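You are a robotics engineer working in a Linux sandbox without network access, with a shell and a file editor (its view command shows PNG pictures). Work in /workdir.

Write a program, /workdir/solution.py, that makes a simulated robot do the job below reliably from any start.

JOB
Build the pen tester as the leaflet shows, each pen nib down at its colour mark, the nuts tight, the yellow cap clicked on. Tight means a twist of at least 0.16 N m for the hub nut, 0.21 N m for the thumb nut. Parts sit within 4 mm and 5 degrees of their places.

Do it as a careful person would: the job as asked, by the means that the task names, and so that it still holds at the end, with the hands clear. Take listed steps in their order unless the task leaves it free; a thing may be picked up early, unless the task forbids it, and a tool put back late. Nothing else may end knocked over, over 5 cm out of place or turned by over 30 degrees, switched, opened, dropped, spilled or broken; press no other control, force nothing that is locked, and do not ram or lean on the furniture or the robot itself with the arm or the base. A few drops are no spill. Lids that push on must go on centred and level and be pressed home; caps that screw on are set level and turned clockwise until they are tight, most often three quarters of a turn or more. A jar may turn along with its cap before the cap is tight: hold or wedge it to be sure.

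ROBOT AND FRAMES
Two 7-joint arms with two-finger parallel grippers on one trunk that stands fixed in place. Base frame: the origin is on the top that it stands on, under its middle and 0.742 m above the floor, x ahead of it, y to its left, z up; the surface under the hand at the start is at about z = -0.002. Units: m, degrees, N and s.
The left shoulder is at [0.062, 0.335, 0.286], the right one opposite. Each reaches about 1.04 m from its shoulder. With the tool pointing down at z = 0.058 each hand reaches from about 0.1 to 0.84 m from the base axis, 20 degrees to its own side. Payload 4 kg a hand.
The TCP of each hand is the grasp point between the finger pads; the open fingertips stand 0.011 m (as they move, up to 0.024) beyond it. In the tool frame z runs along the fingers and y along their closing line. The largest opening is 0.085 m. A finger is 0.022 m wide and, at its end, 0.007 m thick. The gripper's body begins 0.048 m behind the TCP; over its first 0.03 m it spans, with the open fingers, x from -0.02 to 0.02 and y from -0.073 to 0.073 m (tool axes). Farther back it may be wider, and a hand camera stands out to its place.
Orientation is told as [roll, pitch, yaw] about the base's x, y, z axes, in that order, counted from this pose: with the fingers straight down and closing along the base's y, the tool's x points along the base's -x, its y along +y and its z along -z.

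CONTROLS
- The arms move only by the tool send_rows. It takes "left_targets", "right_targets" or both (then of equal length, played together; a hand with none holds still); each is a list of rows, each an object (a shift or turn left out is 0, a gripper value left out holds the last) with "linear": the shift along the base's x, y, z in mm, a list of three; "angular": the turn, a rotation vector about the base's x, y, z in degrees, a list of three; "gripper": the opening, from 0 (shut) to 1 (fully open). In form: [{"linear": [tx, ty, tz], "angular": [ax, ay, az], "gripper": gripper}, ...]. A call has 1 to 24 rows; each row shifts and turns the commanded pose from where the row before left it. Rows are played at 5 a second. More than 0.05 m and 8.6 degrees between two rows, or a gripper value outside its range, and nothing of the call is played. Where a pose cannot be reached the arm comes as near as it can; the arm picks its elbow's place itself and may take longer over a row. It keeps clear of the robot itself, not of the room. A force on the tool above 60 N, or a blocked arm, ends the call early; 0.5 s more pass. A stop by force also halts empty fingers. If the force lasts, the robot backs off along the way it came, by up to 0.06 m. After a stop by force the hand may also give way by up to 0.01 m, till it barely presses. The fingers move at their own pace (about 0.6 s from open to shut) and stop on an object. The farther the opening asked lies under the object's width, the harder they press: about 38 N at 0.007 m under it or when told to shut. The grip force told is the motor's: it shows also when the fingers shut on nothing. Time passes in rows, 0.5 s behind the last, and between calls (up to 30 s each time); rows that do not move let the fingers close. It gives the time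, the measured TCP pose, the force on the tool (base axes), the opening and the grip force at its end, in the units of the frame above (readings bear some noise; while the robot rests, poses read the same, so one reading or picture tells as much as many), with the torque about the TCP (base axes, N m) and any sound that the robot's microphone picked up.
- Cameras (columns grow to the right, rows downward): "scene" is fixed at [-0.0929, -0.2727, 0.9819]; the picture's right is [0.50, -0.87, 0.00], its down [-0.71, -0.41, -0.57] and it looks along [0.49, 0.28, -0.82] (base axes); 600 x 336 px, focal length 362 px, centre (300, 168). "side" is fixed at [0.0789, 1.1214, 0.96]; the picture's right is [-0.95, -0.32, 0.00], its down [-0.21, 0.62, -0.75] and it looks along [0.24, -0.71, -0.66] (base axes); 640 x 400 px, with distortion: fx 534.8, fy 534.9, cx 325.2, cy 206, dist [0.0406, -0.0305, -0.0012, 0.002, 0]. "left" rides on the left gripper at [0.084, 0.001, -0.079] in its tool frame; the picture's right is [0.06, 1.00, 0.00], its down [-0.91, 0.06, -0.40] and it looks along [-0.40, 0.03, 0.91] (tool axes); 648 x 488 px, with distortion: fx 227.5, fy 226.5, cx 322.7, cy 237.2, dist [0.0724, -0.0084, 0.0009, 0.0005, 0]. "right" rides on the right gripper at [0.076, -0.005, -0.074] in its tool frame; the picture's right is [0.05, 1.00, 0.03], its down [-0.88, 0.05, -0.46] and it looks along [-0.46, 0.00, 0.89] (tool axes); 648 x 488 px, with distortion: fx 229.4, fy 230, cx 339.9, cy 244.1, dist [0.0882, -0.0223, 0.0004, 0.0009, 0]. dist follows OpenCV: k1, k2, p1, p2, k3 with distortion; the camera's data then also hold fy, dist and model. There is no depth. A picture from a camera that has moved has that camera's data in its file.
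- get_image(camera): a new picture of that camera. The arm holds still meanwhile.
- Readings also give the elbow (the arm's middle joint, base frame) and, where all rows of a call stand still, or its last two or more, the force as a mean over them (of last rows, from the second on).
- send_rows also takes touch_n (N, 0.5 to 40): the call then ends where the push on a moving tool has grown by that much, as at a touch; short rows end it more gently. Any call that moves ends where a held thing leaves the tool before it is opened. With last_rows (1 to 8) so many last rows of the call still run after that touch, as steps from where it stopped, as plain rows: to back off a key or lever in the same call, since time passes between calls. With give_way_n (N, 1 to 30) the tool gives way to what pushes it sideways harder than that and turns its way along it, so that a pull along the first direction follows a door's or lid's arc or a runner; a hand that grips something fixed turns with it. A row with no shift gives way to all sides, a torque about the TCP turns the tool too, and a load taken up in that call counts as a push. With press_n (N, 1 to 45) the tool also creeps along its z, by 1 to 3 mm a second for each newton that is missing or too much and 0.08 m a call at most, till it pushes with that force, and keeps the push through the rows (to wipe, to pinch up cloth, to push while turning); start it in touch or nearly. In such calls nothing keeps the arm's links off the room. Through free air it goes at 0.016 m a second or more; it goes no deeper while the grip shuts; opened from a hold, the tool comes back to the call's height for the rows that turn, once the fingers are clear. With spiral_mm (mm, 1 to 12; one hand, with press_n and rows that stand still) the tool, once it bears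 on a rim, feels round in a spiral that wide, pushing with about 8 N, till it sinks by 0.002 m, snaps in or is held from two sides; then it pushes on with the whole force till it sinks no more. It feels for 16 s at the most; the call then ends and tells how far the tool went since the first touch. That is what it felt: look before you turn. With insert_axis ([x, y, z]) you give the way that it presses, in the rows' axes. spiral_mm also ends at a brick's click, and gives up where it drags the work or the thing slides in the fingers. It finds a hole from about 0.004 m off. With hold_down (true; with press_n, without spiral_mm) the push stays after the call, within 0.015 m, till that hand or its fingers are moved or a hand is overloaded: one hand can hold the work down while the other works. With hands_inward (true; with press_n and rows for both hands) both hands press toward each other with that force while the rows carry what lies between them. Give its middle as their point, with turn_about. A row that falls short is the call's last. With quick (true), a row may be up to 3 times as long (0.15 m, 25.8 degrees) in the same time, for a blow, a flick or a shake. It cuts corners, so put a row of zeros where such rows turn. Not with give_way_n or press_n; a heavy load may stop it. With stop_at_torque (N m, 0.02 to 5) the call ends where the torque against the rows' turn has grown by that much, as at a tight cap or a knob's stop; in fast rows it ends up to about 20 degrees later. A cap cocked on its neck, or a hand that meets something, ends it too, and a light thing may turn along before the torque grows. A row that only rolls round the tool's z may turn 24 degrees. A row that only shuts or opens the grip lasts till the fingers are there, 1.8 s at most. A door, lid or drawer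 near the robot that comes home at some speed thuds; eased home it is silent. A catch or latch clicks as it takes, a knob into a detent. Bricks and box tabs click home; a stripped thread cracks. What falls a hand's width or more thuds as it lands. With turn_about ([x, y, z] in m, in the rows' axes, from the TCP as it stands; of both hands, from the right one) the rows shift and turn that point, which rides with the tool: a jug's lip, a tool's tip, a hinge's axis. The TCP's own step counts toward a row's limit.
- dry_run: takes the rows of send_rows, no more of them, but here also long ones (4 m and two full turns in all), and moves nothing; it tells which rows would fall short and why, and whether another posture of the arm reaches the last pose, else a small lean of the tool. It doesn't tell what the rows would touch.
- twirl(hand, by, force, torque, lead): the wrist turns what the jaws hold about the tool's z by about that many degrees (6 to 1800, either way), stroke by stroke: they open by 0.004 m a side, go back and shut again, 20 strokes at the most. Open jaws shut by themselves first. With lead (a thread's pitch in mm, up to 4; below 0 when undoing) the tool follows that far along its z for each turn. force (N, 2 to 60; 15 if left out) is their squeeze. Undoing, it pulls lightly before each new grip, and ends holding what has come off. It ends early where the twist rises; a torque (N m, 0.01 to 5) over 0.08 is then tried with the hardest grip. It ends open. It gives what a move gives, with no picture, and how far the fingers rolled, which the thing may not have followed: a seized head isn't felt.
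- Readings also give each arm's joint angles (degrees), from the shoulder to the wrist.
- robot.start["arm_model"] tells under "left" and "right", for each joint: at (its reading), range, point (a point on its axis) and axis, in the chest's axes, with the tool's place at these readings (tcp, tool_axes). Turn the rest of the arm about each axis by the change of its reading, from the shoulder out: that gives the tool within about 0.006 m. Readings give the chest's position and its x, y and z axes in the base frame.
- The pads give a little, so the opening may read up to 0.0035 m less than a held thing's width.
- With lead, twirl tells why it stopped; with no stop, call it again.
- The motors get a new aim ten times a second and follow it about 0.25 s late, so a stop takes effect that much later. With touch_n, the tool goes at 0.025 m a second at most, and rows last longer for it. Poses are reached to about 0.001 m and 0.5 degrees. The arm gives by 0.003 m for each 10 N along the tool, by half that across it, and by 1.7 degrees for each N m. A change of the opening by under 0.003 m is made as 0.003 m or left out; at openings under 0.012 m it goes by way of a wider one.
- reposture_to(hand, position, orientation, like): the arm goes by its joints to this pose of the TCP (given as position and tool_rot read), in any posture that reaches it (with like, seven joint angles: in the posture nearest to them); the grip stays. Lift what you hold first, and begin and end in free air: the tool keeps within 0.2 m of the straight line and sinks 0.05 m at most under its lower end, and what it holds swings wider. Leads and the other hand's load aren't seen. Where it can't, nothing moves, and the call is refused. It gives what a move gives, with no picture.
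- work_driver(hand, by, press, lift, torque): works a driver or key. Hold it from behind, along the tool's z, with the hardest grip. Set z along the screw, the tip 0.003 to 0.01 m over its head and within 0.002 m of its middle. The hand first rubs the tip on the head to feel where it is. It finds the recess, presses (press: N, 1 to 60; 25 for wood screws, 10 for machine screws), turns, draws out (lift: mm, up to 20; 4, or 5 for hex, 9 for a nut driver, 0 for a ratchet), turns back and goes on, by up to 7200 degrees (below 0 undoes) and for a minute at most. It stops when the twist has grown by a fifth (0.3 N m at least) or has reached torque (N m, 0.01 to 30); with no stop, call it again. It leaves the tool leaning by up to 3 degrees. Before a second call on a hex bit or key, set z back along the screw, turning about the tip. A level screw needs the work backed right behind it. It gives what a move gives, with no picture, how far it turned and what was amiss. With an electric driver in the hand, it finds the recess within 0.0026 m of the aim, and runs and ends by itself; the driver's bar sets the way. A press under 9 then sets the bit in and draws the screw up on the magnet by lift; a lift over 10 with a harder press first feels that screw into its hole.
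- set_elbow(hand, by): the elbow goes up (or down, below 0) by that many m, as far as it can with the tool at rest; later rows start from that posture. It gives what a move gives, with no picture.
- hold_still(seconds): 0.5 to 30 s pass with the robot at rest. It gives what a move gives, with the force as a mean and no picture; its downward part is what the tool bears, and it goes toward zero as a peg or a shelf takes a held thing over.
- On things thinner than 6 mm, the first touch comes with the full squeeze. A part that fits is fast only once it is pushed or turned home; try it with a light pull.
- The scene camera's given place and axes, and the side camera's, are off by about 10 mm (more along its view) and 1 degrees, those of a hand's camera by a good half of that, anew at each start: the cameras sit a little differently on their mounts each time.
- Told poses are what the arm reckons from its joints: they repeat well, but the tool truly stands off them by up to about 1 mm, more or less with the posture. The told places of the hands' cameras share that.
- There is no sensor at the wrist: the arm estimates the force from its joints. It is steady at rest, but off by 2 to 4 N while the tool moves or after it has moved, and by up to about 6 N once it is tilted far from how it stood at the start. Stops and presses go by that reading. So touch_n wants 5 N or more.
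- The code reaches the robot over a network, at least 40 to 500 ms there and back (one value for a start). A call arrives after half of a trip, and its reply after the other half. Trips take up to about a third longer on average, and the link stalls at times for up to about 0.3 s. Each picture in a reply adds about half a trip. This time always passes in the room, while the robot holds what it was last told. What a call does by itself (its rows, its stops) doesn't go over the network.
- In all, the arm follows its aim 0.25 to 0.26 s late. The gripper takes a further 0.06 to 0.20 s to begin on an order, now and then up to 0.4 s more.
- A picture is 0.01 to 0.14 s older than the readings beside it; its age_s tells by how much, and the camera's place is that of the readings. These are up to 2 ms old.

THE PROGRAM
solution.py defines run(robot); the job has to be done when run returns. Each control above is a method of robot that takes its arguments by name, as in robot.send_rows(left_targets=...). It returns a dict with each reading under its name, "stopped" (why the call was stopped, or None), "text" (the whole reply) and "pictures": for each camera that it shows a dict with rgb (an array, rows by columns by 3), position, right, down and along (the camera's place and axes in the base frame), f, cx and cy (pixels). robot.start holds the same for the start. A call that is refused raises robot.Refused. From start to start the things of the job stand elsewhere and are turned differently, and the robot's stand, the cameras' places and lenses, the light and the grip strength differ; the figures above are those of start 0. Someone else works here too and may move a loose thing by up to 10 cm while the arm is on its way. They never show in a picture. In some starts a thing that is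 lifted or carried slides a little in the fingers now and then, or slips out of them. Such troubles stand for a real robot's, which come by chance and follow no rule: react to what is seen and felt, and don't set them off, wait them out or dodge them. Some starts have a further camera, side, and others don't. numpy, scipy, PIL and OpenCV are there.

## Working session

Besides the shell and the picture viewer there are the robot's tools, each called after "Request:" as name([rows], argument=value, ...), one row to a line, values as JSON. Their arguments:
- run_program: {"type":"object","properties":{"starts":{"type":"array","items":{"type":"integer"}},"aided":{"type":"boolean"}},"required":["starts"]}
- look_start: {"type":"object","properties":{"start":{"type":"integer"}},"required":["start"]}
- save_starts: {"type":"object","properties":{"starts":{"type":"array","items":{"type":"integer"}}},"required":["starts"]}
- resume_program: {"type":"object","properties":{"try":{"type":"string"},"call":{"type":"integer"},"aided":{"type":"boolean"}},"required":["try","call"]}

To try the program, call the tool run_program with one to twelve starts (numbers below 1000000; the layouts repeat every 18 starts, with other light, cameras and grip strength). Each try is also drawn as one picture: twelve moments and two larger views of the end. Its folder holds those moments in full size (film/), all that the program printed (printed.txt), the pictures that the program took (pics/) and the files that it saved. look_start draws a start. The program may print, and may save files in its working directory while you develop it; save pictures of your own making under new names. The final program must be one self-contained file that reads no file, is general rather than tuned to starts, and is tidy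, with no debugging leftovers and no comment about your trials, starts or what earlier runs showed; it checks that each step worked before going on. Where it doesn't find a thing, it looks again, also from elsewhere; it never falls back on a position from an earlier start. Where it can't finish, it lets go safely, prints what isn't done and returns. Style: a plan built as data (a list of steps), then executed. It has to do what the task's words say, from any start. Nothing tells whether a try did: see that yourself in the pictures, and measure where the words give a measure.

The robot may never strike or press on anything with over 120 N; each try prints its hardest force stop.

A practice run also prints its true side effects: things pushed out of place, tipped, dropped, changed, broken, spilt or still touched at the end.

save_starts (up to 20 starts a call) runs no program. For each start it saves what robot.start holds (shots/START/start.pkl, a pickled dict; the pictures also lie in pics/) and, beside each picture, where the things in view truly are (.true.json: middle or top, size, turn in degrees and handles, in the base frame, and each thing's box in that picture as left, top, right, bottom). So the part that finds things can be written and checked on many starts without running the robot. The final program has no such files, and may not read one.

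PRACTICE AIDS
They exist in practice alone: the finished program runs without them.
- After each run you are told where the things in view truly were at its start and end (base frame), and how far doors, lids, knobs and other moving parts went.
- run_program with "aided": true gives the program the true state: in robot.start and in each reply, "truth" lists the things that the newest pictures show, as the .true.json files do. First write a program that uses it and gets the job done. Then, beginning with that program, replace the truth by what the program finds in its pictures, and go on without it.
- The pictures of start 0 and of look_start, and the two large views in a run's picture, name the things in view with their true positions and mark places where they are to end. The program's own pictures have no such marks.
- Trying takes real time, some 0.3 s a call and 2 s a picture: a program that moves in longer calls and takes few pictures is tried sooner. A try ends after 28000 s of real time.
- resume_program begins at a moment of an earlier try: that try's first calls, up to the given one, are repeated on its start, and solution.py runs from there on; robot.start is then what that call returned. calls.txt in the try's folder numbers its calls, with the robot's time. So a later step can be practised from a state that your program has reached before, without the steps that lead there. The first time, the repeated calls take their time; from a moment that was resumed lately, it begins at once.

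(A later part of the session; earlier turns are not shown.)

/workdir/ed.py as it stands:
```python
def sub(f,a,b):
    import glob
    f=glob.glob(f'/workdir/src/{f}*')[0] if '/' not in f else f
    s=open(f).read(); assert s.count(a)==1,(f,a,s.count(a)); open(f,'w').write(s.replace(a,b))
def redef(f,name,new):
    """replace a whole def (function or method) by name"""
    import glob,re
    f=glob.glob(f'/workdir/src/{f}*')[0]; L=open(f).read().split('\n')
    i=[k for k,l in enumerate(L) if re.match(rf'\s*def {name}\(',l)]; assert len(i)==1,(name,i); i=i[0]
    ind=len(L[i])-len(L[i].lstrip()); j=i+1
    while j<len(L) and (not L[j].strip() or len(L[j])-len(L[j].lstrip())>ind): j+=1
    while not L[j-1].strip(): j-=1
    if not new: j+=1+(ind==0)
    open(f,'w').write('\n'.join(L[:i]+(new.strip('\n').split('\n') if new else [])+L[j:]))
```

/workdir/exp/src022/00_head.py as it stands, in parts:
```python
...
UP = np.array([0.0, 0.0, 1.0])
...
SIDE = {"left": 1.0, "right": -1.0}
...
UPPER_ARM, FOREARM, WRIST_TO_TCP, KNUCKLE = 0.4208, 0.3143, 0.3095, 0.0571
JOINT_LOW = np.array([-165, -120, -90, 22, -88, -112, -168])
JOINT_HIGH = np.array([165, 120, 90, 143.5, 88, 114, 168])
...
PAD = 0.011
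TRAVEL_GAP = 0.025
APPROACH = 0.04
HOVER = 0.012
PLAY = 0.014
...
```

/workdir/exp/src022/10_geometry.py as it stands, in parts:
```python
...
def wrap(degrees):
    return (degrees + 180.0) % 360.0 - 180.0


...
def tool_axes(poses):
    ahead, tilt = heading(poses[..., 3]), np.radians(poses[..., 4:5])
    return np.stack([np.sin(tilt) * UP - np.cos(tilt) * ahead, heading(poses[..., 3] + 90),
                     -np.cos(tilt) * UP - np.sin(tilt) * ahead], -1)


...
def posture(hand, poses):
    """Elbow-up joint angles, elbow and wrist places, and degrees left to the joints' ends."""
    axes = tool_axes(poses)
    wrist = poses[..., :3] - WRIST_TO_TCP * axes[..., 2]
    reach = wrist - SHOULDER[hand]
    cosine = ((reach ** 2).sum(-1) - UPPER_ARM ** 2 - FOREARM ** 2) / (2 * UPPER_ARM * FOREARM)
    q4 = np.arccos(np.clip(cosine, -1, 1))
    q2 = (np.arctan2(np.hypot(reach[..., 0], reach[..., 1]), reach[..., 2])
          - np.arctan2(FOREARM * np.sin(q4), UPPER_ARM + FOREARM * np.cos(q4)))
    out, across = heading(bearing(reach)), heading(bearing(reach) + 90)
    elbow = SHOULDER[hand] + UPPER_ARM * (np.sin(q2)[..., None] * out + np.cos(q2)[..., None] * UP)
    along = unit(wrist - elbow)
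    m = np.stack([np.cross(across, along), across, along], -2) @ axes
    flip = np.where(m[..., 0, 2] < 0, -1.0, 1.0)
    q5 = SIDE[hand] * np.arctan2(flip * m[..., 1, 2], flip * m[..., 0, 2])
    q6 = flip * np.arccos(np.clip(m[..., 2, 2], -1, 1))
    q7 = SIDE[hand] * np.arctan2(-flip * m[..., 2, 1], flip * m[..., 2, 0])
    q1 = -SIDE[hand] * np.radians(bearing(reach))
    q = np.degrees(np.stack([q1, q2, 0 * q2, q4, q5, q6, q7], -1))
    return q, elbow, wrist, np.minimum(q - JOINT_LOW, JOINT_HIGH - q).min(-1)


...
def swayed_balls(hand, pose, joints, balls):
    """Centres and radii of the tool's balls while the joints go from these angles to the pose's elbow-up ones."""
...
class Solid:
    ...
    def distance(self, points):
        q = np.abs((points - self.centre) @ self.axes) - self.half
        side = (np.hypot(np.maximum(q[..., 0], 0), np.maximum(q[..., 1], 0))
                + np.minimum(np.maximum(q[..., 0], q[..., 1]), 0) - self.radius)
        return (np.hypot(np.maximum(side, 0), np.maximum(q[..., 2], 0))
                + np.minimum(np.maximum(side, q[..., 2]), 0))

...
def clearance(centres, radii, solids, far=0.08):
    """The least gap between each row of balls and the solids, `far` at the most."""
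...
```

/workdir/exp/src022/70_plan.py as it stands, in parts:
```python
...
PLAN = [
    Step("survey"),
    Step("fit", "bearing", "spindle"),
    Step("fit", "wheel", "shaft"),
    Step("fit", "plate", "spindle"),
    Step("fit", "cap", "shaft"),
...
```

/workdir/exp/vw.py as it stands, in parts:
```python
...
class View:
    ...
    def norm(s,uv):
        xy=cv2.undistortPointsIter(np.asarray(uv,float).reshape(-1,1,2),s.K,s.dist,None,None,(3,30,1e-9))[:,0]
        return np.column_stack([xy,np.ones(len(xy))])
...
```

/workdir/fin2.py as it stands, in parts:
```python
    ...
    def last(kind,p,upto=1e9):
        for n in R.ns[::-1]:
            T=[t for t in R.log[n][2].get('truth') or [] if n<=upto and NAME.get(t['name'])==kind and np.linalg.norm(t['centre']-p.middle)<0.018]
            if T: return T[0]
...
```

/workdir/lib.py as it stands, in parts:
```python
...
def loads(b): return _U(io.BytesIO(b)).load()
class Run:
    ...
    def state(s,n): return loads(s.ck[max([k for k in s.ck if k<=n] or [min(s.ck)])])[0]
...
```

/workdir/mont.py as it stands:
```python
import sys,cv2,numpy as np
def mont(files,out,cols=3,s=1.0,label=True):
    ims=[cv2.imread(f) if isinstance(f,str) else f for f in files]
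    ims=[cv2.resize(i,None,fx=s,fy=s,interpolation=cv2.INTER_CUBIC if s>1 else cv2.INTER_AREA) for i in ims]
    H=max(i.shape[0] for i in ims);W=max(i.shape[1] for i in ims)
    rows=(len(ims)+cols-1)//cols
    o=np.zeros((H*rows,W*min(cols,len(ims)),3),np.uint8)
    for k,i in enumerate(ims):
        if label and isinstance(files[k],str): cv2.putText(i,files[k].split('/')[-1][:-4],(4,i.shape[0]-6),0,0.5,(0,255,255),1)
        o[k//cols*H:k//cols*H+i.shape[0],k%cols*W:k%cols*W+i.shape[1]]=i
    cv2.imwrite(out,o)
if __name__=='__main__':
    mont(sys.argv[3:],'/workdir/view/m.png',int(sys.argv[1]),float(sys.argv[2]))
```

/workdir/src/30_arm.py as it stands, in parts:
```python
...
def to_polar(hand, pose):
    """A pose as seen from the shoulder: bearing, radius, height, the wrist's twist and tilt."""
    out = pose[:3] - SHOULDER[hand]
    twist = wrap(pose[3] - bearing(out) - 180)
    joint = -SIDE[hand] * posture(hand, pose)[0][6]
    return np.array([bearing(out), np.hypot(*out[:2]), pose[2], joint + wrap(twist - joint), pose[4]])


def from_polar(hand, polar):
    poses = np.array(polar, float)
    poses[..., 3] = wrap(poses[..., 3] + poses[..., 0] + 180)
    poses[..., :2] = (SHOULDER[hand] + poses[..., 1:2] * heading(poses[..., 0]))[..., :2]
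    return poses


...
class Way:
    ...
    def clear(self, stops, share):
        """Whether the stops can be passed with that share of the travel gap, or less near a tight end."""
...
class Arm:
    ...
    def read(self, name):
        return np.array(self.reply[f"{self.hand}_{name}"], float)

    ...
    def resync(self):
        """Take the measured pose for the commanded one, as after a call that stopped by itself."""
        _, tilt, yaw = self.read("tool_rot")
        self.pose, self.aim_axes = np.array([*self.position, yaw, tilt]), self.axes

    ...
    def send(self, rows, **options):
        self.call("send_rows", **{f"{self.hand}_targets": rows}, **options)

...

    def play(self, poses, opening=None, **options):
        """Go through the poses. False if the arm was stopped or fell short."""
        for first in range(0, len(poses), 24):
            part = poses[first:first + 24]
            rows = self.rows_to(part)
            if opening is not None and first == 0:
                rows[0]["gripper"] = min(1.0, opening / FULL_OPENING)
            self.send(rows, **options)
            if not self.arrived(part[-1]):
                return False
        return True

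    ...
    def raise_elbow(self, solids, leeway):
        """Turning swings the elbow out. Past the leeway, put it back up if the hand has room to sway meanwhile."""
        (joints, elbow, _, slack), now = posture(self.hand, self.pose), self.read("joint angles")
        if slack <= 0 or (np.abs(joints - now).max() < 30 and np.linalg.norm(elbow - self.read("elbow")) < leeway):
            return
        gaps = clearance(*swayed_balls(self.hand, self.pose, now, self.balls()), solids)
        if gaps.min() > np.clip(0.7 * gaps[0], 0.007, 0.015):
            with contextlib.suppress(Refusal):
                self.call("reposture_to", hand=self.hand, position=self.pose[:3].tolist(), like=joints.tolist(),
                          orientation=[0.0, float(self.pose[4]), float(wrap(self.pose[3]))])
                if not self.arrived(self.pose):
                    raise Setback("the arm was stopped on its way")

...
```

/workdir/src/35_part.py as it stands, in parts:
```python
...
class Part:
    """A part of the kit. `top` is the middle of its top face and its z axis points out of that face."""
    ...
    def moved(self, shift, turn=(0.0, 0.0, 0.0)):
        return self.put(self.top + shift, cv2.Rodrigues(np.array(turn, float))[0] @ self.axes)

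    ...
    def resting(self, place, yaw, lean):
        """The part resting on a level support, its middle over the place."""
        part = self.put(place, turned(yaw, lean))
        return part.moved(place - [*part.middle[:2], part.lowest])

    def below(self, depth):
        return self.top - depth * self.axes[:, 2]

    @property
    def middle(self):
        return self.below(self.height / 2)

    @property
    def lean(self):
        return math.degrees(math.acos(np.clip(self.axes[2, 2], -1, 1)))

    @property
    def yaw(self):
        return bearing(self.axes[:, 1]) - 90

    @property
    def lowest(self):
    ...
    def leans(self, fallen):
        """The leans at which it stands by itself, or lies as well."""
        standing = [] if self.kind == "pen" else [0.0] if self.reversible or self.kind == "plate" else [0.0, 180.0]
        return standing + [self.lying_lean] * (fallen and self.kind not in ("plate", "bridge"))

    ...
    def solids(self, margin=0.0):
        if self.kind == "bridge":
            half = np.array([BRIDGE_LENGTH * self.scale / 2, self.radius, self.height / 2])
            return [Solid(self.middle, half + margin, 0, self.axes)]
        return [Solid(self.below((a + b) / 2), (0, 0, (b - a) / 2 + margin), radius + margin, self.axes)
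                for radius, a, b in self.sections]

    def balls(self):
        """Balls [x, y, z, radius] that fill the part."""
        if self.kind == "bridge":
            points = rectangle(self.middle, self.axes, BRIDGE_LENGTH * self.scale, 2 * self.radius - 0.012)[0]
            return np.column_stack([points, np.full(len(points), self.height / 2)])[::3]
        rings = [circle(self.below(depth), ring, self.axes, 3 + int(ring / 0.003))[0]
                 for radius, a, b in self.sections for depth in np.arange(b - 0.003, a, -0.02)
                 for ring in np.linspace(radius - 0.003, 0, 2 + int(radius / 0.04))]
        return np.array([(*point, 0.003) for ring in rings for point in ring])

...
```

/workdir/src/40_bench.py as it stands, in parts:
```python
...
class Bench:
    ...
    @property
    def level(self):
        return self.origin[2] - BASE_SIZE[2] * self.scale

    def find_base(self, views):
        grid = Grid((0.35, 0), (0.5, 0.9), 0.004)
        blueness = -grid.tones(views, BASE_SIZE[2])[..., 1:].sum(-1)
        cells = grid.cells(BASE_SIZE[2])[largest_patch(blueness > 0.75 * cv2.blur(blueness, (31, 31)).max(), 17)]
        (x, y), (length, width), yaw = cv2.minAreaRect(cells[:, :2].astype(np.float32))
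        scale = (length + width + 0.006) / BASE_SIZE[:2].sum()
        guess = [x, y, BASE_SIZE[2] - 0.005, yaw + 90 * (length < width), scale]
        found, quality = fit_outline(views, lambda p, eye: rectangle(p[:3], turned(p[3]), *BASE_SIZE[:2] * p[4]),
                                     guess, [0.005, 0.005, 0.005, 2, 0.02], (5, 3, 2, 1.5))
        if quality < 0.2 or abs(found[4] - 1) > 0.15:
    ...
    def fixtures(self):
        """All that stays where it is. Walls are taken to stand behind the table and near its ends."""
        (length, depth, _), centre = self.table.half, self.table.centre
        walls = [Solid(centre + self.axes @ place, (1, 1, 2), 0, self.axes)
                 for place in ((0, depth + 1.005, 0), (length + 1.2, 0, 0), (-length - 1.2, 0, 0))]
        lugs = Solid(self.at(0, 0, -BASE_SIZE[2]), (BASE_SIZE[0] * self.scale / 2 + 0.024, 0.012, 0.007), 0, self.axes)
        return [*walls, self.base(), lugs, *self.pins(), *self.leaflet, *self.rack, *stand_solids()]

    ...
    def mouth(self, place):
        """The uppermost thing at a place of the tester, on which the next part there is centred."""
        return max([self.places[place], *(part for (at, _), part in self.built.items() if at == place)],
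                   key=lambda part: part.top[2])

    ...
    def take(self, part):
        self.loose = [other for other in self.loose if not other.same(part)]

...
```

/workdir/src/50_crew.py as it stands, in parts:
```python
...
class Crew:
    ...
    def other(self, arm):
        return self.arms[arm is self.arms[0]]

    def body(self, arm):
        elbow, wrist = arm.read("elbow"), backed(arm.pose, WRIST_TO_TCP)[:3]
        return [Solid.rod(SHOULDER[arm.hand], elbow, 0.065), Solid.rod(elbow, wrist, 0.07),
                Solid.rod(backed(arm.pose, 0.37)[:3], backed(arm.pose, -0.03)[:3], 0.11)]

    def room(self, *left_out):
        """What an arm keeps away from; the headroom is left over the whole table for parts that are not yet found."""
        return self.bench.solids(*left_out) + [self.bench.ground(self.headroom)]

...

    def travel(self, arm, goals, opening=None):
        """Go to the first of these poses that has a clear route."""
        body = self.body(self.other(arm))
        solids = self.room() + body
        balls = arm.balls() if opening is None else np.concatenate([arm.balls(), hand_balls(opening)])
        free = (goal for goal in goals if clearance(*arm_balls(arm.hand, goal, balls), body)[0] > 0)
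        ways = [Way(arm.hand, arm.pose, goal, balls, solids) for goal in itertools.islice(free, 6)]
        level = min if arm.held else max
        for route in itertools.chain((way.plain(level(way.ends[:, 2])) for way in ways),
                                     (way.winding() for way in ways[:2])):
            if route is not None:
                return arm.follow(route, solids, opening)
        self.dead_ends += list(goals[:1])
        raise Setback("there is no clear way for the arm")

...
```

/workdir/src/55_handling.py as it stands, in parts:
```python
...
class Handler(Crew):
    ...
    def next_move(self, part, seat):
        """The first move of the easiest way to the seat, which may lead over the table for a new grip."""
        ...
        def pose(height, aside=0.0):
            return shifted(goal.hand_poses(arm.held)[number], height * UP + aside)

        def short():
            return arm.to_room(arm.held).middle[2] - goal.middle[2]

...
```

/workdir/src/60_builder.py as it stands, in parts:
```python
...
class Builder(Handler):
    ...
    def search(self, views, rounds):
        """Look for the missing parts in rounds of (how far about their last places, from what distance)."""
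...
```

```bash
cd /workdir && python3 - <<'E'
import pickle
l=pickle.load(open('runs/024_start98/log.pkl','rb'))
m=l[0][2]['arm_model']
print([ (j['range']) for j in m['left']['joints']] if 'joints' in m['left'] else m['left'])
E
cat > t41.py <<'E'
from lib import *
import re,builtins
old=posture
def newp(lo5,lo6):
    def posture2(hand,poses):
        q,e,w,s=old(hand,poses); q=q.copy(); f=q[...,5]<0
        q[...,4]=np.where(f,wrap(q[...,4]+180),q[...,4]); q[...,6]=np.where(f,wrap(q[...,6]+180),q[...,6]); q[...,5]=np.abs(q[...,5])
        L=JOINT_LOW.copy();H=JOINT_HIGH.copy(); L[4]=-lo5;H[4]=lo5;L[5]=lo6
        return q,e,w,np.minimum(q-L,H-q).min(-1)
    return posture2
T=[]
def print(*a):
    if a[0]=='   move total': T.append(a[1])
for d in sorted(sum((glob.glob(f'runs/{a}*') for a in sys.argv[1:]),[])):
    R=None; n=0; done=set()
    for l in open(d+'/log.txt'):
        m=re.match(r'  #(\d+)',l)
        if m: n=int(m[1])
        if l.startswith('====='): st=re.search(r"part='?([^',]*)'?, place='?([^')]*)",l); 
        m=re.match(r'\s+MOVE (\w+) \[([^\]]*)\] \S+ \[([^\]]*)\]',l)
        if m:
            q=[old(m[1],np.array(m[k].split(),float))[0] for k in (2,3)]
            if min(q[0][5],q[1][5])>=15: continue
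            try:
                R=R or Run(d[5:]); b=R.state(n)
            except Exception as e: continue
            B=b.bench; b.dead_ends=[]; b.tries=0; b.headroom=0
            for a in b.arms: a.held=None
            name,place=st[1],st[2]
            nt=[x for x in R.notes if x[0]=='locate' and x[1]>n and x[2].name==name]
            if not nt: continue
            p=nt[0][2]
            B.loose=[x for x in B.loose if not(x.name==name and np.linalg.norm(x.middle-p.middle)<0.03)]+[p]
            mo=B.mouth(place); seat=Part(name,B.scale,[*mo.top[:2],B.origin[2]],B.axes); seat=B.seat=seat.moved((seat.shape.seat*B.scale+seat.shape.proud)*UP)
            T.clear()
            for posture in (old,newp(160,15),newp(80,15)): b.next_move(p,seat)
            posture=old
            builtins.print(d[5:],n,name,p.middle.round(2),round(p.lean),[int(x[5]) for x in q],[float(t) for t in T],flush=True)
E
timeout 550 python3 t41.py 021 022 023 024 019
```

```text
{'at': [-23.47, 19.49, 22.31, 79.38, -7.33, 82.6, -134.46], 'range': [[-175.0, 175.0], [-126.0, 126.0], [-175.0, 175.0], [2.0, 145.0], [-175.0, 175.0], [-117.0, 117.0], [-175.0, 175.0]], 'point': [[0.06, 0.33, -0.1283], [0.0579, 0.3349, 0.0], [0.1197, 0.3687, 0.1984], [0.1885, 0.3922, 0.3959], [0.3377, 0.5353, 0.3681], [0.4113, 0.6102, 0.3543], [0.4113, 0.6099, 0.1869]], 'axis': [[0.0, 0.0, -1.0], [-0.3983, 0.9173, 0.0], [0.306, 0.1329, 0.9427], [-0.6967, 0.7061, 0.1266], [0.6941, 0.7081, -0.1296], [-0.7141, 0.7, 0.0001], [-0.0006, -0.0005, -1.0]], 'slides': [False, False, False, False, False, False, False], 'tcp': [0.4112, 0.6099, 0.0448], 'tool_axes': [[-1.0, -0.0005, 0.0006], [-0.0005, 1.0, -0.0005], [-0.0006, -0.0005, -1.0]]}
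   move total 41.8
   move total 41.8
   move total 41.8
019_start55 192 wheel [0.36 0.5  0.01] 0 [11, 30] []
   move total 35.2
   move total 35.2
   move total 35.2
019_start55 221 plate [0.22 0.51 0.01] 0 [14, 28] []
   move total 33.1
   move total 33.1
   move total 33.1
019_start56 143 bearing [ 0.27 -0.12  0.  ] 0 [13, 77] []
   move total 88.9
   move total 88.9
   move total 88.9
019_start56 207 wheel [0.4  0.12 0.02] 90 [-66, 23] []
   move total 63.2
   move total 63.2
   move total 63.2
019_start58 284 pillar [0.54 0.06 0.01] 90 [-43, 66] []
   move total 80.9
   move total 80.9
   move total 80.9
019_start58 627 bush [ 0.36 -0.39  0.01] 80 [-48, 51] []
   move total 127.1
   move total 127.1
   move total 127.1
019_start59 218 cap [ 0.28 -0.21  0.01] 90 [-45, 52] []
   move total 78.6
   move total 78.6
   move total 78.6
019_start59 681 bush [ 0.47 -0.4   0.01] 80 [-44, 54] []
   move total 114.3
   move total 114.3
   move total 114.3
019_start59 959 red pen [0.25 0.36 0.  ] 90 [-19, 60] []
   move total 104.4
   move total 104.4
   move total 104.4
019_start59 1004 red pen [0.25 0.36 0.01] 90 [-27, 57] []
   move total 98.1
   move total 98.1
   move total 98.1
019_start59 1036 red pen [0.26 0.36 0.01] 90 [-44, 30] []
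   move total 32.7
   move total 32.7
   move total 32.7
019_start59 1319 weight [0.22 0.55 0.01] 0 [10, 54] []
   move total 60.6
   move total 60.6
   move total 60.6
019_start61 360 pillar [ 0.52 -0.13  0.01] 90 [-44, 63] []
   move total 81.2
   move total 81.2
   move total 81.2
019_start62 579 bush [0.38 0.86 0.01] 80 [-16, 66] []
   move total 34.0
   move total 34.0
   move total 34.0
019_start62 1000 weight [0.25 0.1  0.01] 0 [13, 52] []
   move total 32.8
   move total 32.8
   move total 32.8
019_start65 109 bearing [ 0.21 -0.55  0.  ] 0 [7, 24] []
   move total 59.4
   move total 59.4
   move total 59.4
019_start65 369 pillar [ 0.45 -0.56  0.01] 90 [-51, 71] []
   move total 28.8
   move total 28.8
   move total 28.8
019_start65 396 bridge [ 0.28 -0.5   0.  ] 0 [9, 40] []
   move total 57.2
   move total 57.2
   move total 57.2
019_start68 793 weight [ 0.41 -0.4   0.01] 90 [-16, 64] []
   move total 57.2
   move total 57.2
   move total 57.2
019_start68 827 weight [ 0.4  -0.39  0.01] 90 [-17, 64] []
   move total 232.9
   move total 232.9
   move total 232.9
021_start78 685 bush [0.22 0.39 0.01] 180 [15, -17] []
   move total 84.5
   move total 84.5
   move total 84.5
021_start78 730 bush [0.18 0.61 0.01] 80 [40, -65] []
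   move total 94.3
   move total 94.3
   move total 94.3
021_start78 744 bush [0.18 0.62 0.01] 80 [-18, 60] []
   move total 44.4
   move total 44.4
   move total 44.4
021_start87 112 bearing [ 0.27 -0.45  0.  ] 0 [10, 23] []
   move total 27.7
   move total 27.7
   move total 27.7
021_start87 397 thumb nut [ 0.31 -0.51  0.  ] 0 [14, 42] []
   move total 44.3
   move total 44.3
   move total 44.3
022_start69 101 bearing [ 0.27 -0.45  0.  ] 0 [10, 23] []
   move total 27.7
   move total 27.7
   move total 27.7
022_start69 369 thumb nut [ 0.31 -0.51  0.  ] 0 [14, 42] []
   move total 90.6
   move total 90.6
   move total 90.6
022_start69 609 bush [0.35 0.2  0.01] 80 [44, -52] []
   move total 29.5
   move total 29.5
   move total 29.5
022_start90 121 wheel [ 0.34 -0.37  0.01] 0 [11, 40] []
   move total 41.6
   move total 41.6
   move total 41.6
022_start91 134 wheel [0.36 0.5  0.01] 0 [10, 30] []
   move total 35.1
   move total 35.1
   move total 35.1
022_start91 161 plate [0.22 0.51 0.01] 0 [14, 28] []
   move total 190.2
   move total 190.2
   move total 190.2
022_start91 180 cap [ 0.12 -0.13  0.  ] 180 [43, -47] []
   move total 33.4
   move total 33.4
   move total 33.4
022_start93 688 weight [0.06 0.6  0.01] 0 [9, 55] []
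   move total 33.3
   move total 33.3
   move total 33.3
023_start80 681 weight [0.25 0.1  0.01] 0 [13, 52] []
   move total 34.7
   move total 34.7
   move total 34.7
023_start83 97 bearing [ 0.21 -0.55  0.  ] 0 [7, 24] []
   move total 28.8
   move total 28.8
   move total 28.8
023_start83 354 bridge [ 0.28 -0.51  0.  ] 0 [9, 40] []
   move total 29.4
   move total 29.4
   move total 29.4
023_start85 691 weight [0.21 0.59 0.01] 0 [13, 49] []
   move total 31.2
   move total 31.2
   move total 31.2
023_start88 177 bearing [ 0.14 -0.05 -0.  ] 0 [11, 50] []
   move total 84.0
   move total 84.0
   move total 84.0
023_start88 766 bush [0.32 0.45 0.01] 80 [9, -74] []
   move total 31.4
   move total 31.4
   move total 31.4
023_start94 351 bridge [ 0.32 -0.33  0.  ] 0 [6, 46] []
   move total 30.6
   move total 30.6
   move total 30.6
023_start95 815 weight [0.22 0.55 0.01] 0 [11, 54] []
   move total 33.0
   move total 33.0
   move total 33.0
024_start64 190 cap [ 0.33 -0.36  0.  ] 0 [10, 22] []
   move total 29.9
   move total 29.9
   move total 29.9
024_start64 235 hub nut [ 0.32 -0.49  0.  ] 0 [13, 34] []
   move total 34.4
   move total 34.4
   move total 34.4
024_start64 683 bush [0.31 0.35 0.01] 0 [12, 48] []
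   move total 31.1
   move total 31.1
   move total 31.1
024_start64 777 weight [ 0.33 -0.44  0.01] 0 [12, 53] []
   move total 34.7
   move total 34.7
   move total 34.7
024_start66 206 hub nut [ 0.24 -0.49  0.  ] 0 [13, 53] []
   move total 34.8
   move total 34.8
   move total 34.8
024_start66 353 thumb nut [ 0.37 -0.14  0.  ] 0 [13, 58] []
   move total 54.9
   move total 54.9
   move total 54.9
024_start66 719 weight [ 0.39 -0.23  0.01] 90 [-39, 68] []
   move total 83.5
   move total 83.5
   move total 83.5
024_start70 706 bush [0.1  0.2  0.01] 80 [14, -7] []
   move total 44.3
   move total 44.3
   move total 44.3
024_start98 148 wheel [0.33 0.55 0.01] 0 [-9, 32] []
```

```bash
cd /workdir && sed -i 's/^import re,builtins/import re,builtins,lib/; s/for posture in (old,newp(160,15),newp(80,15)): b.next_move(p,seat)/for lib.posture in (old,newp(160,15),newp(80,15)): lib.print=print; b.next_move(p,seat)/; s/^            posture=old/            lib.posture=old/' t41.py && sed -i 's/builtins.print(d\[5:\]/if T[2]-T[0]>4: builtins.print(d[5:]/' t41.py && timeout 550 python3 t41.py 021 022 023 024 019 018
```

```text
018_start42 275 cap [0.26 0.03 0.  ] 180 [64, -38] [218.7, 210.5, 229.6]
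018_start51 1704 weight [0.31 0.16 0.01] 90 [-47, 78] [55.7, 82.7, 83.3]
018_start54 1394 weight [0.23 0.39 0.01] 90 [-27, 28] [55.5, 58.2, 94.1]
018_start57 747 weight [ 0.43 -0.18  0.01] 90 [-43, 74] [57.2, 61.9, 61.9]
019_start55 192 wheel [0.36 0.5  0.01] 0 [11, 30] [41.8, 46.8, 46.8]
019_start56 207 wheel [0.4  0.12 0.02] 90 [-66, 23] [88.9, 96.5, 96.5]
```

```bash
cd /workdir && cat t20.py; cat src/40_bench.py | sed -n 60,186p
```

```text
from lib import *
rows=[]
for a in sys.argv[1:]:
    d,n,*h=a.split(':'); R=Run(d); n=int(n); h=int(h[0]) if h else 40
    k,_,part,seen,ns=min((x for x in R.notes if x[0]=='locate'),key=lambda x:abs(x[1]-n)); V=[R.view(i) for i in ns]; ims=[]
    print(d,_,part.name,ns,(seen.top-part.top)*1000)
    for v in V:
        ims+=[label(crop(v,part.middle,h,120/h),v.n),crop(v,part.middle,h,120/h,seen.in_sight(v.eye,seen.fallen)[0])]
    rows.append(np.hstack((ims+[ims[0]*0]*4)[:4]))
cv2.imwrite('view/a.png',np.vstack(rows))
            return joined(edges for pin in pins(p).values() for edges in (pin.face(), pin.sides(eye)))

        found = [*self.origin[:2], height or self.origin[2], bearing(self.axes[:, 0]), self.scale]
        spread = [0.002, 0.002, 1e-6 if height else 0.003, 0.5, 0.01]
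        for outline in (rim, tips):
            found, quality = fit_outline(views, outline, found, spread, (4, 3, 2, 1.5, 1))
        print('   base quality', quality)  # DEV
        if quality < 0.25:
            raise Setback("the pins on the base were not found")
        self.origin, self.axes, self.scale, self.places = found[:3], turned(found[3]), found[4], pins(found)
        self.table.centre[2] = self.level - self.table.half[2]

    def find_leaflet(self, views, spots):
        """The leaflet with its stand, from the sloping plane that its printed spots lie in."""
        spots = spots[spots[:, 2] > self.level + 0.02]
        if len(spots) < 20:
            raise Setback("the leaflet was not found")
        a, b, c = np.random.default_rng(0).choice(spots, (3, 300))
        normals = unit(np.cross(b - a, c - a))
        near = np.abs(np.einsum("pij,pj->pi", spots - a[:, None], normals)) < 0.004
        spots = spots[near[np.argmax(near.sum(1) * (np.abs(np.abs(normals[:, 2]) - 0.5) < 0.35))]]
        middle = np.median(spots, 0)
        normal = np.linalg.svd(spots - spots.mean(0), full_matrices=False)[2][2]
        normal *= np.sign(normal[2])
        middle += normal * ((spots.mean(0) - middle) @ normal)
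        across = unit(np.cross(UP, normal))
        axes = np.column_stack([across, np.cross(normal, across), normal])
        foot = middle - axes[:, 1] * (middle[2] - self.level) / axes[2, 1]
        offsets = np.arange(-0.5, 0.5, 0.004)
        strip = foot + offsets[:, None, None] * across + np.linspace(0.01, 0.05, 6)[:, None] * axes[:, 1]
        votes = sum((view.shows(strip) * (1 - 2 * like_table(view.tones(strip)))).sum(1) for view in views)
        total = np.cumsum(np.where(votes > 0, 1, -4))
        half = len(offsets) // 2
        left, right = offsets[total[:half].argmin()], offsets[half + total[half:].argmax()] + 0.004
        length = (right - left) / math.sqrt(2) + 0.01
        if not 0.2 < length < 0.45:
            raise Setback("the leaflet's outline is unclear")
        return [Solid(foot + axes @ [(left + right) / 2, length / 2, -depth * length / 2],
                      ((right - left) / 2, share * length / 2, depth * length / 2), 0, axes)
                for share, depth in ((1.0, 0.2), (0.75, 0.5), (0.4, 0.85))]

    def find_table(self, views):
        grid = Grid(self.origin, (1.2, 0.8), 0.005, self.axes)
        bare = largest_patch(like_table(grid.tones(views, self.level)), 5)
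        ends = [np.flatnonzero(bare.sum(axis) > 0.2 * bare.sum(axis).max())[[0, -1]] for axis in (0, 1)]
        low, high = grid.points(*ends, self.level - 0.5)
        return Solid((low + high) / 2, (high - low) @ self.axes / 2 + 0.5 * UP, 0, self.axes)

    def find_rack(self):
        pens = [part.top for part in self.loose if part.kind == "pen" and not part.lies]
        if len(pens) == 3 and not self.rack:
            centre = [*np.mean(pens, 0)[:2], self.level]
            self.rack = [Solid(centre, self.scale * np.array(half), 0, self.axes) for half in RACK_HALVES]

    def base(self):
        return Solid(self.at(0, 0, -BASE_SIZE[2] / 2), BASE_SIZE * self.scale / 2, 0, self.axes)

    def pins(self):
        return [Solid.rod(self.at(x, y), self.at(x, y, z), 0.0034 * self.scale) for x, y, z in PINS.values()]

    def fixtures(self):
        """All that stays where it is. Walls are taken to stand behind the table and near its ends."""
        (length, depth, _), centre = self.table.half, self.table.centre
        walls = [Solid(centre + self.axes @ place, (1, 1, 2), 0, self.axes)
                 for place in ((0, depth + 1.005, 0), (length + 1.2, 0, 0), (-length - 1.2, 0, 0))]
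        lugs = Solid(self.at(0, 0, -BASE_SIZE[2]), (BASE_SIZE[0] * self.scale / 2 + 0.024, 0.012, 0.007), 0, self.axes)
        return [*walls, self.base(), lugs, *self.pins(), *self.leaflet, *self.rack, *stand_solids()]

    def solids(self, *left_out):
        return self.fixtures() + [solid for part in (*self.loose, *self.built.values())
                                  if not any(map(part.same, left_out)) for solid in part.solids()]

    def mouth(self, place):
        """The uppermost thing at a place of the tester, on which the next part there is centred."""
        return max([self.places[place], *(part for (at, _), part in self.built.items() if at == place)],
                   key=lambda part: part.top[2])

    def rise(self, part):
        """How far the part has to go up to be clear of what it sits on or in."""
        tops = [solid.ceiling for solid in self.solids(part) if solid.distance(part.core()).min() < 0]
        return max([part.lowest, *tops]) - part.lowest + HOVER

    def rests(self, part, leans, near):
        """Ways to set the part down at roomy places of the table, not far from a point."""
        solids, cells, rests = self.solids(part), self.free_cells(0.03), []
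        room = np.min([solid.distance(cells) for solid in solids] + [-0.6 * self.table.distance(cells - 0.5 * UP)], 0)
        merit = np.minimum(room, 0.1) * (cells[:, 0] > 0.1) - 0.1 * np.linalg.norm(cells - near, axis=1)
        for _ in range(10):
            cell = cells[merit.argmax()]
            merit[np.linalg.norm(cells - cell, axis=1) < 0.12] = -1
            rests += [part.resting(np.array([*cell[:2], self.level]), yaw, lean) for lean in leans
                      for yaw in range(0, 360, 30 if lean % 180 or part.kind == "bridge" else 360)]
        return [rest for rest in rests if clearance(rest.balls()[:, :3], rest.balls()[:, 3], solids) > 0.015]

    def supports(self, part):
        """The level faces on which the part may come to rest."""
        studs = Solid(self.at(0, 0, PINS["left stud"][2]) - 0.001 * UP, (0.13, 0.025, 0.001), 0, self.axes)
        wide = [other for other in (*self.loose, *self.built.values()) if other.kind in ("plate", "bridge")]
        return [self.table, self.base(), *(other.solids()[-1] for other in wide)] + [studs] * (part.kind == "bridge")

    def take(self, part):
        self.loose = [other for other in self.loose if not other.same(part)]

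    def accept(self, part, place):
        """Enter the part as fitted if it sits at the seat that is to be filled."""
        off, proud = part.top - self.seat.top, part.shape.proud
        if (part.fallen or np.hypot(*off[:2]) > 0.005 + 2 * part.shape.sway
                or not -0.005 - proud < off[2] < 0.0035 + proud / 4):
            return False
        self.take(part)
        self.built[place, part.kind], self.seat = part if proud else part.moved(-off * UP), None
        return True

    def lose(self, part):
        """Note that the part is no longer where it was thought to be."""
        self.take(part)
        self.missing.append(part)

    def ground(self, height=0.0):
        return Solid((0, 0, self.level + height - 1), (3, 3, 1))

    def free_cells(self, step=0.04):
        """Places on the table that no fixture covers and that an arm may reach."""
        cells = Grid(self.table.centre, self.table.half[:2], step, self.axes).cells(self.level + 0.015).reshape(-1, 3)
        reach = np.min([np.linalg.norm((cells - shoulder)[:, :2], axis=1) for shoulder in SHOULDER.values()], 0)
        return cells[(self.table.distance(cells - 0.1 * UP) < -0.01) & (reach < 0.82)
                     & (np.min([solid.distance(cells) for solid in self.fixtures()], 0) > 0.012)]
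```

```bash
cd /workdir && cat > t42.py <<'E'
from lib import *
import builtins,lib
old=posture
def newp(lo5,lo6):
    def posture2(hand,poses):
        q,e,w,s=old(hand,poses); q=q.copy(); f=q[...,5]<0
        q[...,4]=np.where(f,wrap(q[...,4]+180),q[...,4]); q[...,6]=np.where(f,wrap(q[...,6]+180),q[...,6]); q[...,5]=np.abs(q[...,5])
        L=JOINT_LOW.copy();H=JOINT_HIGH.copy(); L[4]=-lo5;H[4]=lo5;L[5]=lo6
        return q,e,w,np.minimum(q-L,H-q).min(-1)
    return posture2
T=[]
def pr(*a):
    if a[0]=='   move total': T.append(float(a[1]))
lib.print=pr
rng=np.random.default_rng(int(sys.argv[1])); t0=time.time(); N=0; inf=0
Rs=[Run(d[5:]) for d in sorted(glob.glob('runs/02[34]*'))[int(sys.argv[1])::2]]
while time.time()-t0<480:
    R=Rs[rng.integers(len(Rs))]; b,k=loads(R.ck[rng.choice(list(R.ck))]); st=PLAN[k]
    if st.action!='fit' or st.part in('plate','bridge'): continue
    B=b.bench; b.dead_ends=[]; b.tries=0; b.headroom=0
    for a in b.arms: a.held=None
    ps=[p for p in B.loose if p.name==st.part]
    if not ps: continue
    p=ps[0]; B.take(p)
    mo=B.mouth(st.place); seat=Part(st.part,B.scale,[*mo.top[:2],B.origin[2]],B.axes); seat=B.seat=seat.moved((seat.shape.seat*B.scale+seat.shape.proud)*UP)
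    c=p.middle+rng.random()*(seat.top-p.middle)+rng.normal(0,0.1,3); c[2]=B.level
    p=p.resting(c,rng.uniform(0,360),rng.choice(list(p.leans(True))[-2:])); p.fallen=True
    if B.table.distance(c-0.1*UP)>-0.01 or clearance(p.balls()[:,:3],p.balls()[:,3],B.solids())<0: continue
    B.loose.append(p); T.clear()
    for lib.posture in (old,newp(150,15),newp(85,15),newp(85,10)): b.next_move(p,seat)
    N+=1; inf+=T[0]==np.inf
    if max(T)-min(T)>40: print(R.d[-12:],p.name,c.round(2),round(p.lean),T,flush=True)
print(N,inf)
E
(OMP_NUM_THREADS=1 python3 t42.py 0 > /tmp/a0.txt 2>&1 &) ; OMP_NUM_THREADS=1 python3 t42.py 1 2>&1 | tail -30; sleep 20; tail -30 /tmp/a0.txt
```

```text
Traceback (most recent call last):
  File "/workdir/t42.py", line 27, in <module>
    p=p.resting(c,rng.uniform(0,360),rng.choice(list(p.leans(True))[-2:])); p.fallen=True
                                                                            ^^^^^^^^
AttributeError: property 'fallen' of 'Part' object has no setter
Traceback (most recent call last):
  File "/workdir/t42.py", line 27, in <module>
    p=p.resting(c,rng.uniform(0,360),rng.choice(list(p.leans(True))[-2:])); p.fallen=True
                                                                            ^^^^^^^^
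AttributeError: property 'fallen' of 'Part' object has no setter
```

```bash
cd /workdir && sed -i 's/; p.fallen=True//' t42.py && (OMP_NUM_THREADS=1 python3 t42.py 0 > /tmp/a0.txt 2>&1 &) ; OMP_NUM_THREADS=1 python3 t42.py 1 2>&1 | tail -30; sleep 20; tail -30 /tmp/a0.txt
```

```text
14 0
16 2
```

```bash
cd /workdir && cat > t43.py <<'E'
from lib import *
O=[]
for d in sorted(sum((glob.glob(f'runs/{a}*') for a in sys.argv[1:]),[])):
    log=pickle.load(open(d+'/log.pkl','rb')); last=log[0][2]
    for n,(name,k,r) in enumerate(log):
        if name=='reposture_to':
            h=k['hand']; pose=np.array([*k['position'],k['orientation'][2],k['orientation'][1]]); now=np.array(last[h+'_joint angles'])
            p=swayed_balls(h,pose,now,np.array([[0,0,0,0.01]]))[0][:,0]-pose[:3]
            dq=np.abs(now-k['like'])
            O.append((d[5:],n,round(np.linalg.norm(p,axis=1).max(),3),round(-p[:,2].min(),3),dq.round(),int(now[5]),int(k['like'][5]),'REF' if isinstance(r,str) else round(r['t']-last['t'],1)))
        if isinstance(r,dict) and 'left_position' in r: last=r
A=np.array([o[2:4] for o in O]); print(np.histogram(A[:,0],[0,.02,.04,.06,.08,.1,.12,.15,.2,1])[0],np.histogram(A[:,1],[-1,.01,.02,.03,.04,.05,1])[0])
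for o in O:
    if o[2]>0.12 or o[3]>0.035 or o[-1]=='REF': print(*o)
E
python3 t43.py 019 021 022 023 024 | cut -c1-130 | head -70
```

```text
[1949   42    9    9    1    0    0    3   27] [1873  136   17    4    2    8]
019_start55 645 0.078 0.057 [37. 18. 63.  1. 70. 22. 57.] 28 50 4.4
019_start56 86 0.0 0.0 [13.  0.  5.  0.  1.  5.  8.] 92 97 REF
019_start56 88 0.003 0.002 [28.  1. 10.  0.  3. 11. 17.] 93 104 REF
019_start56 91 0.005 0.004 [33.  1.  8.  0.  4. 17. 22.] 87 104 REF
019_start58 299 0.063 0.054 [64. 22. 84.  1. 24. 32. 26.] 6 38 4.9
019_start58 629 0.055 0.053 [105.  30. 134.   1.  15.   5.  31.] 90 85 7.6
019_start58 644 0.168 0.055 [  2.   0.   3.   0. 178.  63. 180.] -32 30 REF
019_start58 648 0.359 -0.0 [ 21.   6.  43.   1. 151. 148. 160.] -75 73 12.3
019_start59 1040 0.269 0.008 [ 62.  30.  92.   1. 140. 121. 132.] -67 52 9.7
019_start59 1294 0.516 0.084 [ 60.  16.  87.   2. 175. 223. 148.] -117 105 19.8
019_start61 726 0.173 0.025 [ 16.   2.  21.   0. 170.  65. 172.] -37 28 REF
019_start61 728 0.189 0.001 [ 40.  11.  57.   1. 141.  79. 145.] -46 32 REF
019_start61 730 0.421 0.017 [ 36.  19.  73.   1. 145. 184. 145.] -98 84 REF
019_start61 732 0.421 0.017 [ 36.  19.  73.   1. 145. 184. 145.] -98 84 REF
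019_start61 741 0.34 0.008 [ 43.  23.  78.   1. 138. 150. 139.] -82 66 11.4
019_start61 798 0.321 0.019 [ 39.   3.  42.   1. 185. 126. 185.] -61 63 REF
019_start61 800 0.332 0.028 [ 62.  31. 101.   2. 143. 149. 127.] -77 70 REF
019_start61 802 0.332 0.028 [ 62.  31. 101.   2. 143. 149. 127.] -77 70 REF
019_start61 811 0.291 0.012 [ 68.  27. 101.   2. 145. 129. 131.] -70 59 10.7
019_start62 696 0.043 0.041 [68. 28. 96.  2. 24.  9. 37.] 75 84 5.6
019_start65 381 0.073 0.009 [59. 29. 86.  2. 92. 51. 92.] -45 5 REF
019_start65 383 0.319 0.022 [ 64.  32.  97.   2. 145. 141. 134.] -72 69 REF
019_start65 385 0.319 0.022 [ 64.  32.  97.   2. 145. 141. 134.] -72 69 REF
019_start65 395 0.263 0.023 [ 59.  30.  90.   1. 137. 121. 126.] -63 57 8.6
019_start65 794 0.058 0.037 [ 33.   4.  43.   1. 102.  23.  99.] 6 -17 5.9
019_start65 803 0.266 0.0 [ 28.   9.  49.   1. 144. 111. 152.] -56 54 REF
019_start65 805 0.266 0.0 [ 28.   9.  49.   1. 144. 111. 152.] -56 54 REF
019_start65 807 0.223 0.0 [ 35.  11.  54.   1. 138.  96. 144.] -49 46 REF
019_start65 815 0.215 0.0 [ 37.  12.  57.   1. 136.  94. 141.] -47 46 9.3
019_start68 795 0.058 0.056 [100.  32. 133.   1.  17.   6.  34.] 92 85 6.9
019_start68 848 0.05 0.039 [34. 13. 69.  2. 50. 10. 37.] 73 63 4.0
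021_start78 762 0.015 0.002 [17.  8. 48.  1. 32. 29. 71.] -17 11 REF
021_start78 784 0.411 -0.0 [ 10.   8.  71.   1. 114. 179. 165.] -93 86 REF
021_start78 791 0.417 -0.0 [ 10.   8.  71.   1. 114. 181. 166.] -94 86 13.0
022_start69 620 0.091 0.026 [ 10.   1.  16.   0. 173.  33. 179.] 11 -20 REF
022_start69 628 0.066 0.061 [39. 20. 73.  1.  4. 40. 26.] 12 -26 4.1
022_start69 633 0.423 -0.0 [ 40.   1.  31.   1. 175. 172. 171.] -86 85 REF
022_start69 753 0.423 -0.0 [ 39.   1.  31.   1. 175. 172. 171.] -86 85 REF
022_start69 755 0.445 -0.0 [110.  18.  86.   2. 163. 174. 156.] -88 84 13.2
022_start90 686 0.064 0.038 [29. 15. 53.  1. 58. 27. 40.] 33 60 3.5
023_start88 4 0.038 0.037 [ 87.  22. 107.   1.  17.   3.  22.] 86 83 6.0
023_start88 790 0.044 0.041 [45. 18. 70.  1. 10. 42. 12.] -88 -46 4.3
023_start88 792 0.248 0.096 [  3.   0.   5.   0. 178.  94. 179.] -48 46 11.5
024_start98 160 0.034 -0.0 [38.  6. 45.  1. 93. 20. 93.] -12 8 REF
024_start98 164 0.248 0.007 [ 22.   1.  24.   0. 177.  95. 184.] -47 47 REF
024_start98 166 0.248 0.007 [ 22.   1.  24.   0. 177.  95. 184.] -47 47 REF
024_start98 175 0.233 0.007 [  5.   0.   5.   0. 179.  88. 181.] -44 44 REF
024_start98 177 0.233 0.007 [  5.   0.   5.   0. 179.  88. 181.] -44 44 8.3
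```

```bash
cd /workdir && rm -rf exp/src024 && cp -r src exp/src024 && python3 - <<'E'
from ed import *
sub('00','JOINT_LOW = np.array([-165, -120, -90, 22, -88, -112, -168])','JOINT_LOW = np.array([-165, -120, -90, 22, -88, 14, -168])  # a straight wrist would flip over')
sub('00','TRAVEL_GAP = 0.025\n','TRAVEL_GAP = 0.025\nFLIP_ROOM = np.array([0.28])  # how far the hand may swing out while a flipped wrist is turned back\n')
sub('10','''    flip = np.where(m[..., 0, 2] < 0, -1.0, 1.0)
    q5 = SIDE[hand] * np.arctan2(flip * m[..., 1, 2], flip * m[..., 0, 2])
    q6 = flip * np.arccos(np.clip(m[..., 2, 2], -1, 1))
    q7 = SIDE[hand] * np.arctan2(-flip * m[..., 2, 1], flip * m[..., 2, 0])
''','''    q5 = SIDE[hand] * np.arctan2(m[..., 1, 2], m[..., 0, 2])
    q6 = np.arccos(np.clip(m[..., 2, 2], -1, 1))
    q7 = SIDE[hand] * np.arctan2(-m[..., 2, 1], m[..., 2, 0])
''')
sub('30','''    def balls(self):
        return np.concatenate([hand_balls''','''    @property
    def flipped(self):
        return self.read("joint angles")[5] < -20

    def balls(self):
        return np.concatenate([hand_balls''')
sub('30','''    def play(self, poses, opening=None, **options):
        """Go through the poses. False if the arm was stopped or fell short."""
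''','''    def level(self):
        """Undo the roll that a stopped move may have left."""
        roll = Rotation.from_matrix(tool_axes(self.pose) @ self.aim_axes.T).as_rotvec(degrees=True)
        if np.linalg.norm(roll) > 2:
            count = math.ceil(np.linalg.norm(roll) / 8)
            self.send([{"angular": (roll / count).tolist()}] * count)
            self.resync()

    def play(self, poses, opening=None, **options):
        """Go through the poses. False if the arm was stopped or fell short."""
        self.level()
''')
sub('30','''        gaps = clearance(*swayed_balls(self.hand, self.pose, now, self.balls()), solids)
''','''        if self.flipped:
            gaps = clearance(self.pose[None, None, :3], FLIP_ROOM, solids)
        else:
            gaps = clearance(*swayed_balls(self.hand, self.pose, now, self.balls()), solids)
''')
sub('50','''    def travel(self, arm, goals, opening=None):
        """Go to the first of these poses that has a clear route."""
''','''    def travel(self, arm, goals, opening=None):
        """Go to one of these poses; with a flipped wrist, by way of open air where it can be turned back."""
        if arm.flipped:
            twist = to_polar(arm.hand, arm.pose)[3]
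            air = from_polar(arm.hand, [(SIDE[arm.hand] * out, 0.4, 0.42, twist, 0) for out in range(0, 100, 15)])
            solids = self.room() + self.body(self.other(arm))
            with contextlib.suppress(Setback):
                self.drive(arm, air[clearance(air[:, None, :3], FLIP_ROOM, solids) > 0.02])
        self.drive(arm, goals, opening)

    def drive(self, arm, goals, opening=None):
        """Go to the first of these poses that has a clear route."""
''')
E
cat > t44.py <<'E'
from lib import *
for d in sorted(glob.glob('runs/02[34]*')):
    R=Run(d[5:]); b=R.state(1e9); o=[]
    for arm in b.arms:
        air = from_polar(arm.hand, [(SIDE[arm.hand] * out, 0.4, 0.42, 100, 0) for out in range(0, 100, 15)])
        o.append((100*clearance(air[:, None, :3], FLIP_ROOM, b.room()+b.body(b.other(arm)))).round().astype(int))
    print(d[5:],*o)
E
python3 t44.py; grep -n "posture(" src/[2-9]*.py | cut -c1-170
```

```text
023_start80 [  2  -8 -17 -25 -31 -34 -34] [-6 -6 -4  2  8  8  8]
023_start81 [-24 -30 -34 -36 -35 -31 -28] [-6 -2  5  8  8  8  8]
023_start83 [ -1  -1  -1 -10 -18 -23 -26] [-3  2  8  8  8  8  8]
023_start85 [-10 -12 -10 -16 -24 -30 -34] [-2  0  4  8  8  8  8]
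023_start86 [-19 -13  -7  -1   4   2   0] [  7   8   4  -4  -9 -11 -11]
023_start88 [-29 -36 -40 -42 -41 -37 -31] [-2  3  8  8  8  8  8]
023_start92 [ -1  -7 -17 -25 -32 -37 -39] [-5 -5 -3  1  6  8  8]
023_start94 [-25 -17  -8   1  -2  -8 -12] [7 8 8 8 4 2 2]
023_start95 [  5   7   4  -3  -9 -12 -12] [-7 -7 -1  7  8  3  1]
024_start22 [ -2  -2   0   5  -2  -8 -11] [7 8 8 8 4 2 2]
024_start63 [-24 -30 -34 -36 -35 -31 -28] [-6 -2  6  8  8  8  8]
024_start64 [  3   5   5  -4 -10 -14 -15] [-1  3  7  8  8  3  2]
024_start66 [-10  -1   1   6   4  -1  -4] [ 7  8  8  2 -3 -5 -5]
024_start70 [-29 -36 -40 -42 -41 -37 -31] [-2  3  8  8  8  8  8]
024_start94 [ -3  -2   0   5  -2  -8 -12] [7 8 8 8 4 2 2]
024_start96 [  0  -4 -14 -23 -30 -34 -37] [-3 -3  1  6  8  8  8]
024_start97 [-7  2  8  8  3 -1 -2] [  1   2   6   2  -5  -9 -11]
024_start98 [  2  -8 -17 -25 -31 -34 -34] [-6 -6 -3  0  1  6  8]
src/30_arm.py:29:    joint = -SIDE[hand] * posture(hand, pose)[0][6]
src/30_arm.py:61:        self.least_slack = min(0.0, posture(hand, self.ends)[3].min()) - 1.0
src/30_arm.py:66:        if posture(self.hand, poses)[3].min() < self.least_slack:
src/30_arm.py:230:        (joints, elbow, _, slack), now = posture(self.hand, self.pose), self.read("joint angles")
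src/30_arm.py:248:        turns = np.abs(wrap(np.diff(posture(self.hand, route)[0][:, [0, 6]], axis=0))).sum(1).cumsum()
src/50_crew.py:7:    return np.abs(posture(hand, poses)[0] - posture(hand, start)[0]).max(-1) / 40
src/50_crew.py:47:        able = posture(arm.hand, poses)[3] > 0
src/55_handling.py:18:        slack = posture(arm.hand, stations)[3].min(0)
```

```bash
cd /workdir && cat > t44.py <<'E'
from lib import *
for d in sorted(glob.glob('runs/02[34]*')):
    R=Run(d[5:]); b=R.state(1e9); o=[]
    for arm in b.arms[:1]:
      for S in (b.room()+b.body(b.other(arm)), b.bench.fixtures()[:-11]):
        air = from_polar(arm.hand, [(SIDE[arm.hand] * out, r, 0.42, 100, 0) for out in range(-60, 165, 20) for r in (0.3,0.36,0.42,0.5)])
        o.append((100*clearance(air[:, None, :3], FLIP_ROOM, S)).round().astype(int).reshape(-1,4).max(1))
    print(d[5:],*o)
E
python3 t44.py
```

```text
023_start80 [ -2   2   4   2  -7 -16 -21 -24 -23 -19 -11  -2] [  8   8   8   3  -7 -16 -21 -24 -23 -19 -11  -2]
023_start81 [ -2  -2  -8 -17 -23 -26 -25 -21 -25 -29 -30 -28] [  8   1  -8 -17 -23 -26 -25 -21 -25 -29 -30 -28]
023_start83 [-12  -9  -2   3   3  -2 -10 -14 -16 -14  -8  -2] [  4   5   8   8   8  -2 -10 -14 -16 -14  -8   0]
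023_start85 [ -6  -2  -2  -2  -2  -8 -17 -22 -25 -24 -19 -12] [  8   8   3  -1  -2  -8 -17 -22 -25 -24 -19 -12]
023_start86 [-15 -10 -12 -12 -10  -2   6   4   3   4   8   8] [5 4 2 4 5 8 8 8 8 8 8 8]
023_start88 [-12  -9 -13 -22 -28 -31 -31 -27 -20 -15 -17 -14] [  3  -6 -13 -22 -28 -31 -31 -27 -20 -15 -17 -14]
023_start92 [ -2   4   4   3  -7 -17 -24 -28 -29 -26 -20 -12] [  8   8   8   3  -7 -17 -24 -28 -29 -26 -20 -12]
023_start94 [-19 -22 -25 -21 -12  -2   1  -2  -2  -2   0   6] [ 5  4  4  7  8  8  5  0 -2 -1  4  8]
023_start95 [-6 -2  4  4  7  2 -2 -2 -2 -2  4  8] [ 2  2  6  8  8  6  0 -2 -2  3  8  8]
024_start22 [-23 -22 -13  -3   3   4   1  -2  -2  -2   0   6] [ 5  4  4  7  8  8  5  0 -2 -1  4  8]
024_start63 [ -2  -2  -8 -17 -23 -26 -25 -21 -25 -29 -30 -28] [  8   1  -8 -17 -23 -26 -25 -21 -25 -29 -30 -28]
024_start64 [-2 -2  4  4  4  2 -2 -4 -4 -2  3  8] [ 4  4  8  8  8  5 -1 -4 -4 -1  6  8]
024_start66 [-23 -28 -19  -9   1   4   4   1  -1   1   4   8] [5 4 3 6 8 8 8 7 5 7 8 8]
024_start70 [ -2  -6 -14 -22 -29 -32 -31 -27 -20 -15 -16 -14] [  3  -6 -14 -22 -29 -32 -31 -27 -20 -15 -16 -14]
024_start94 [-22 -22 -14  -3   3   4   1  -2  -2  -2   0   6] [ 5  4  4  7  8  8  5  0 -2 -1  4  8]
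024_start96 [  1   8   4   4  -5 -14 -21 -26 -27 -24 -18 -10] [  8   8   8   6  -5 -14 -21 -26 -27 -24 -18 -10]
024_start97 [-25 -27 -15  -6   4   8   4   3   3   4   8   8] [4 2 1 4 8 8 8 8 8 8 8 8]
024_start98 [ -7  -2   4   2  -7 -16 -21 -24 -23 -18 -11  -2] [  8   8   8   3  -7 -16 -21 -24 -23 -18 -11  -2]
```

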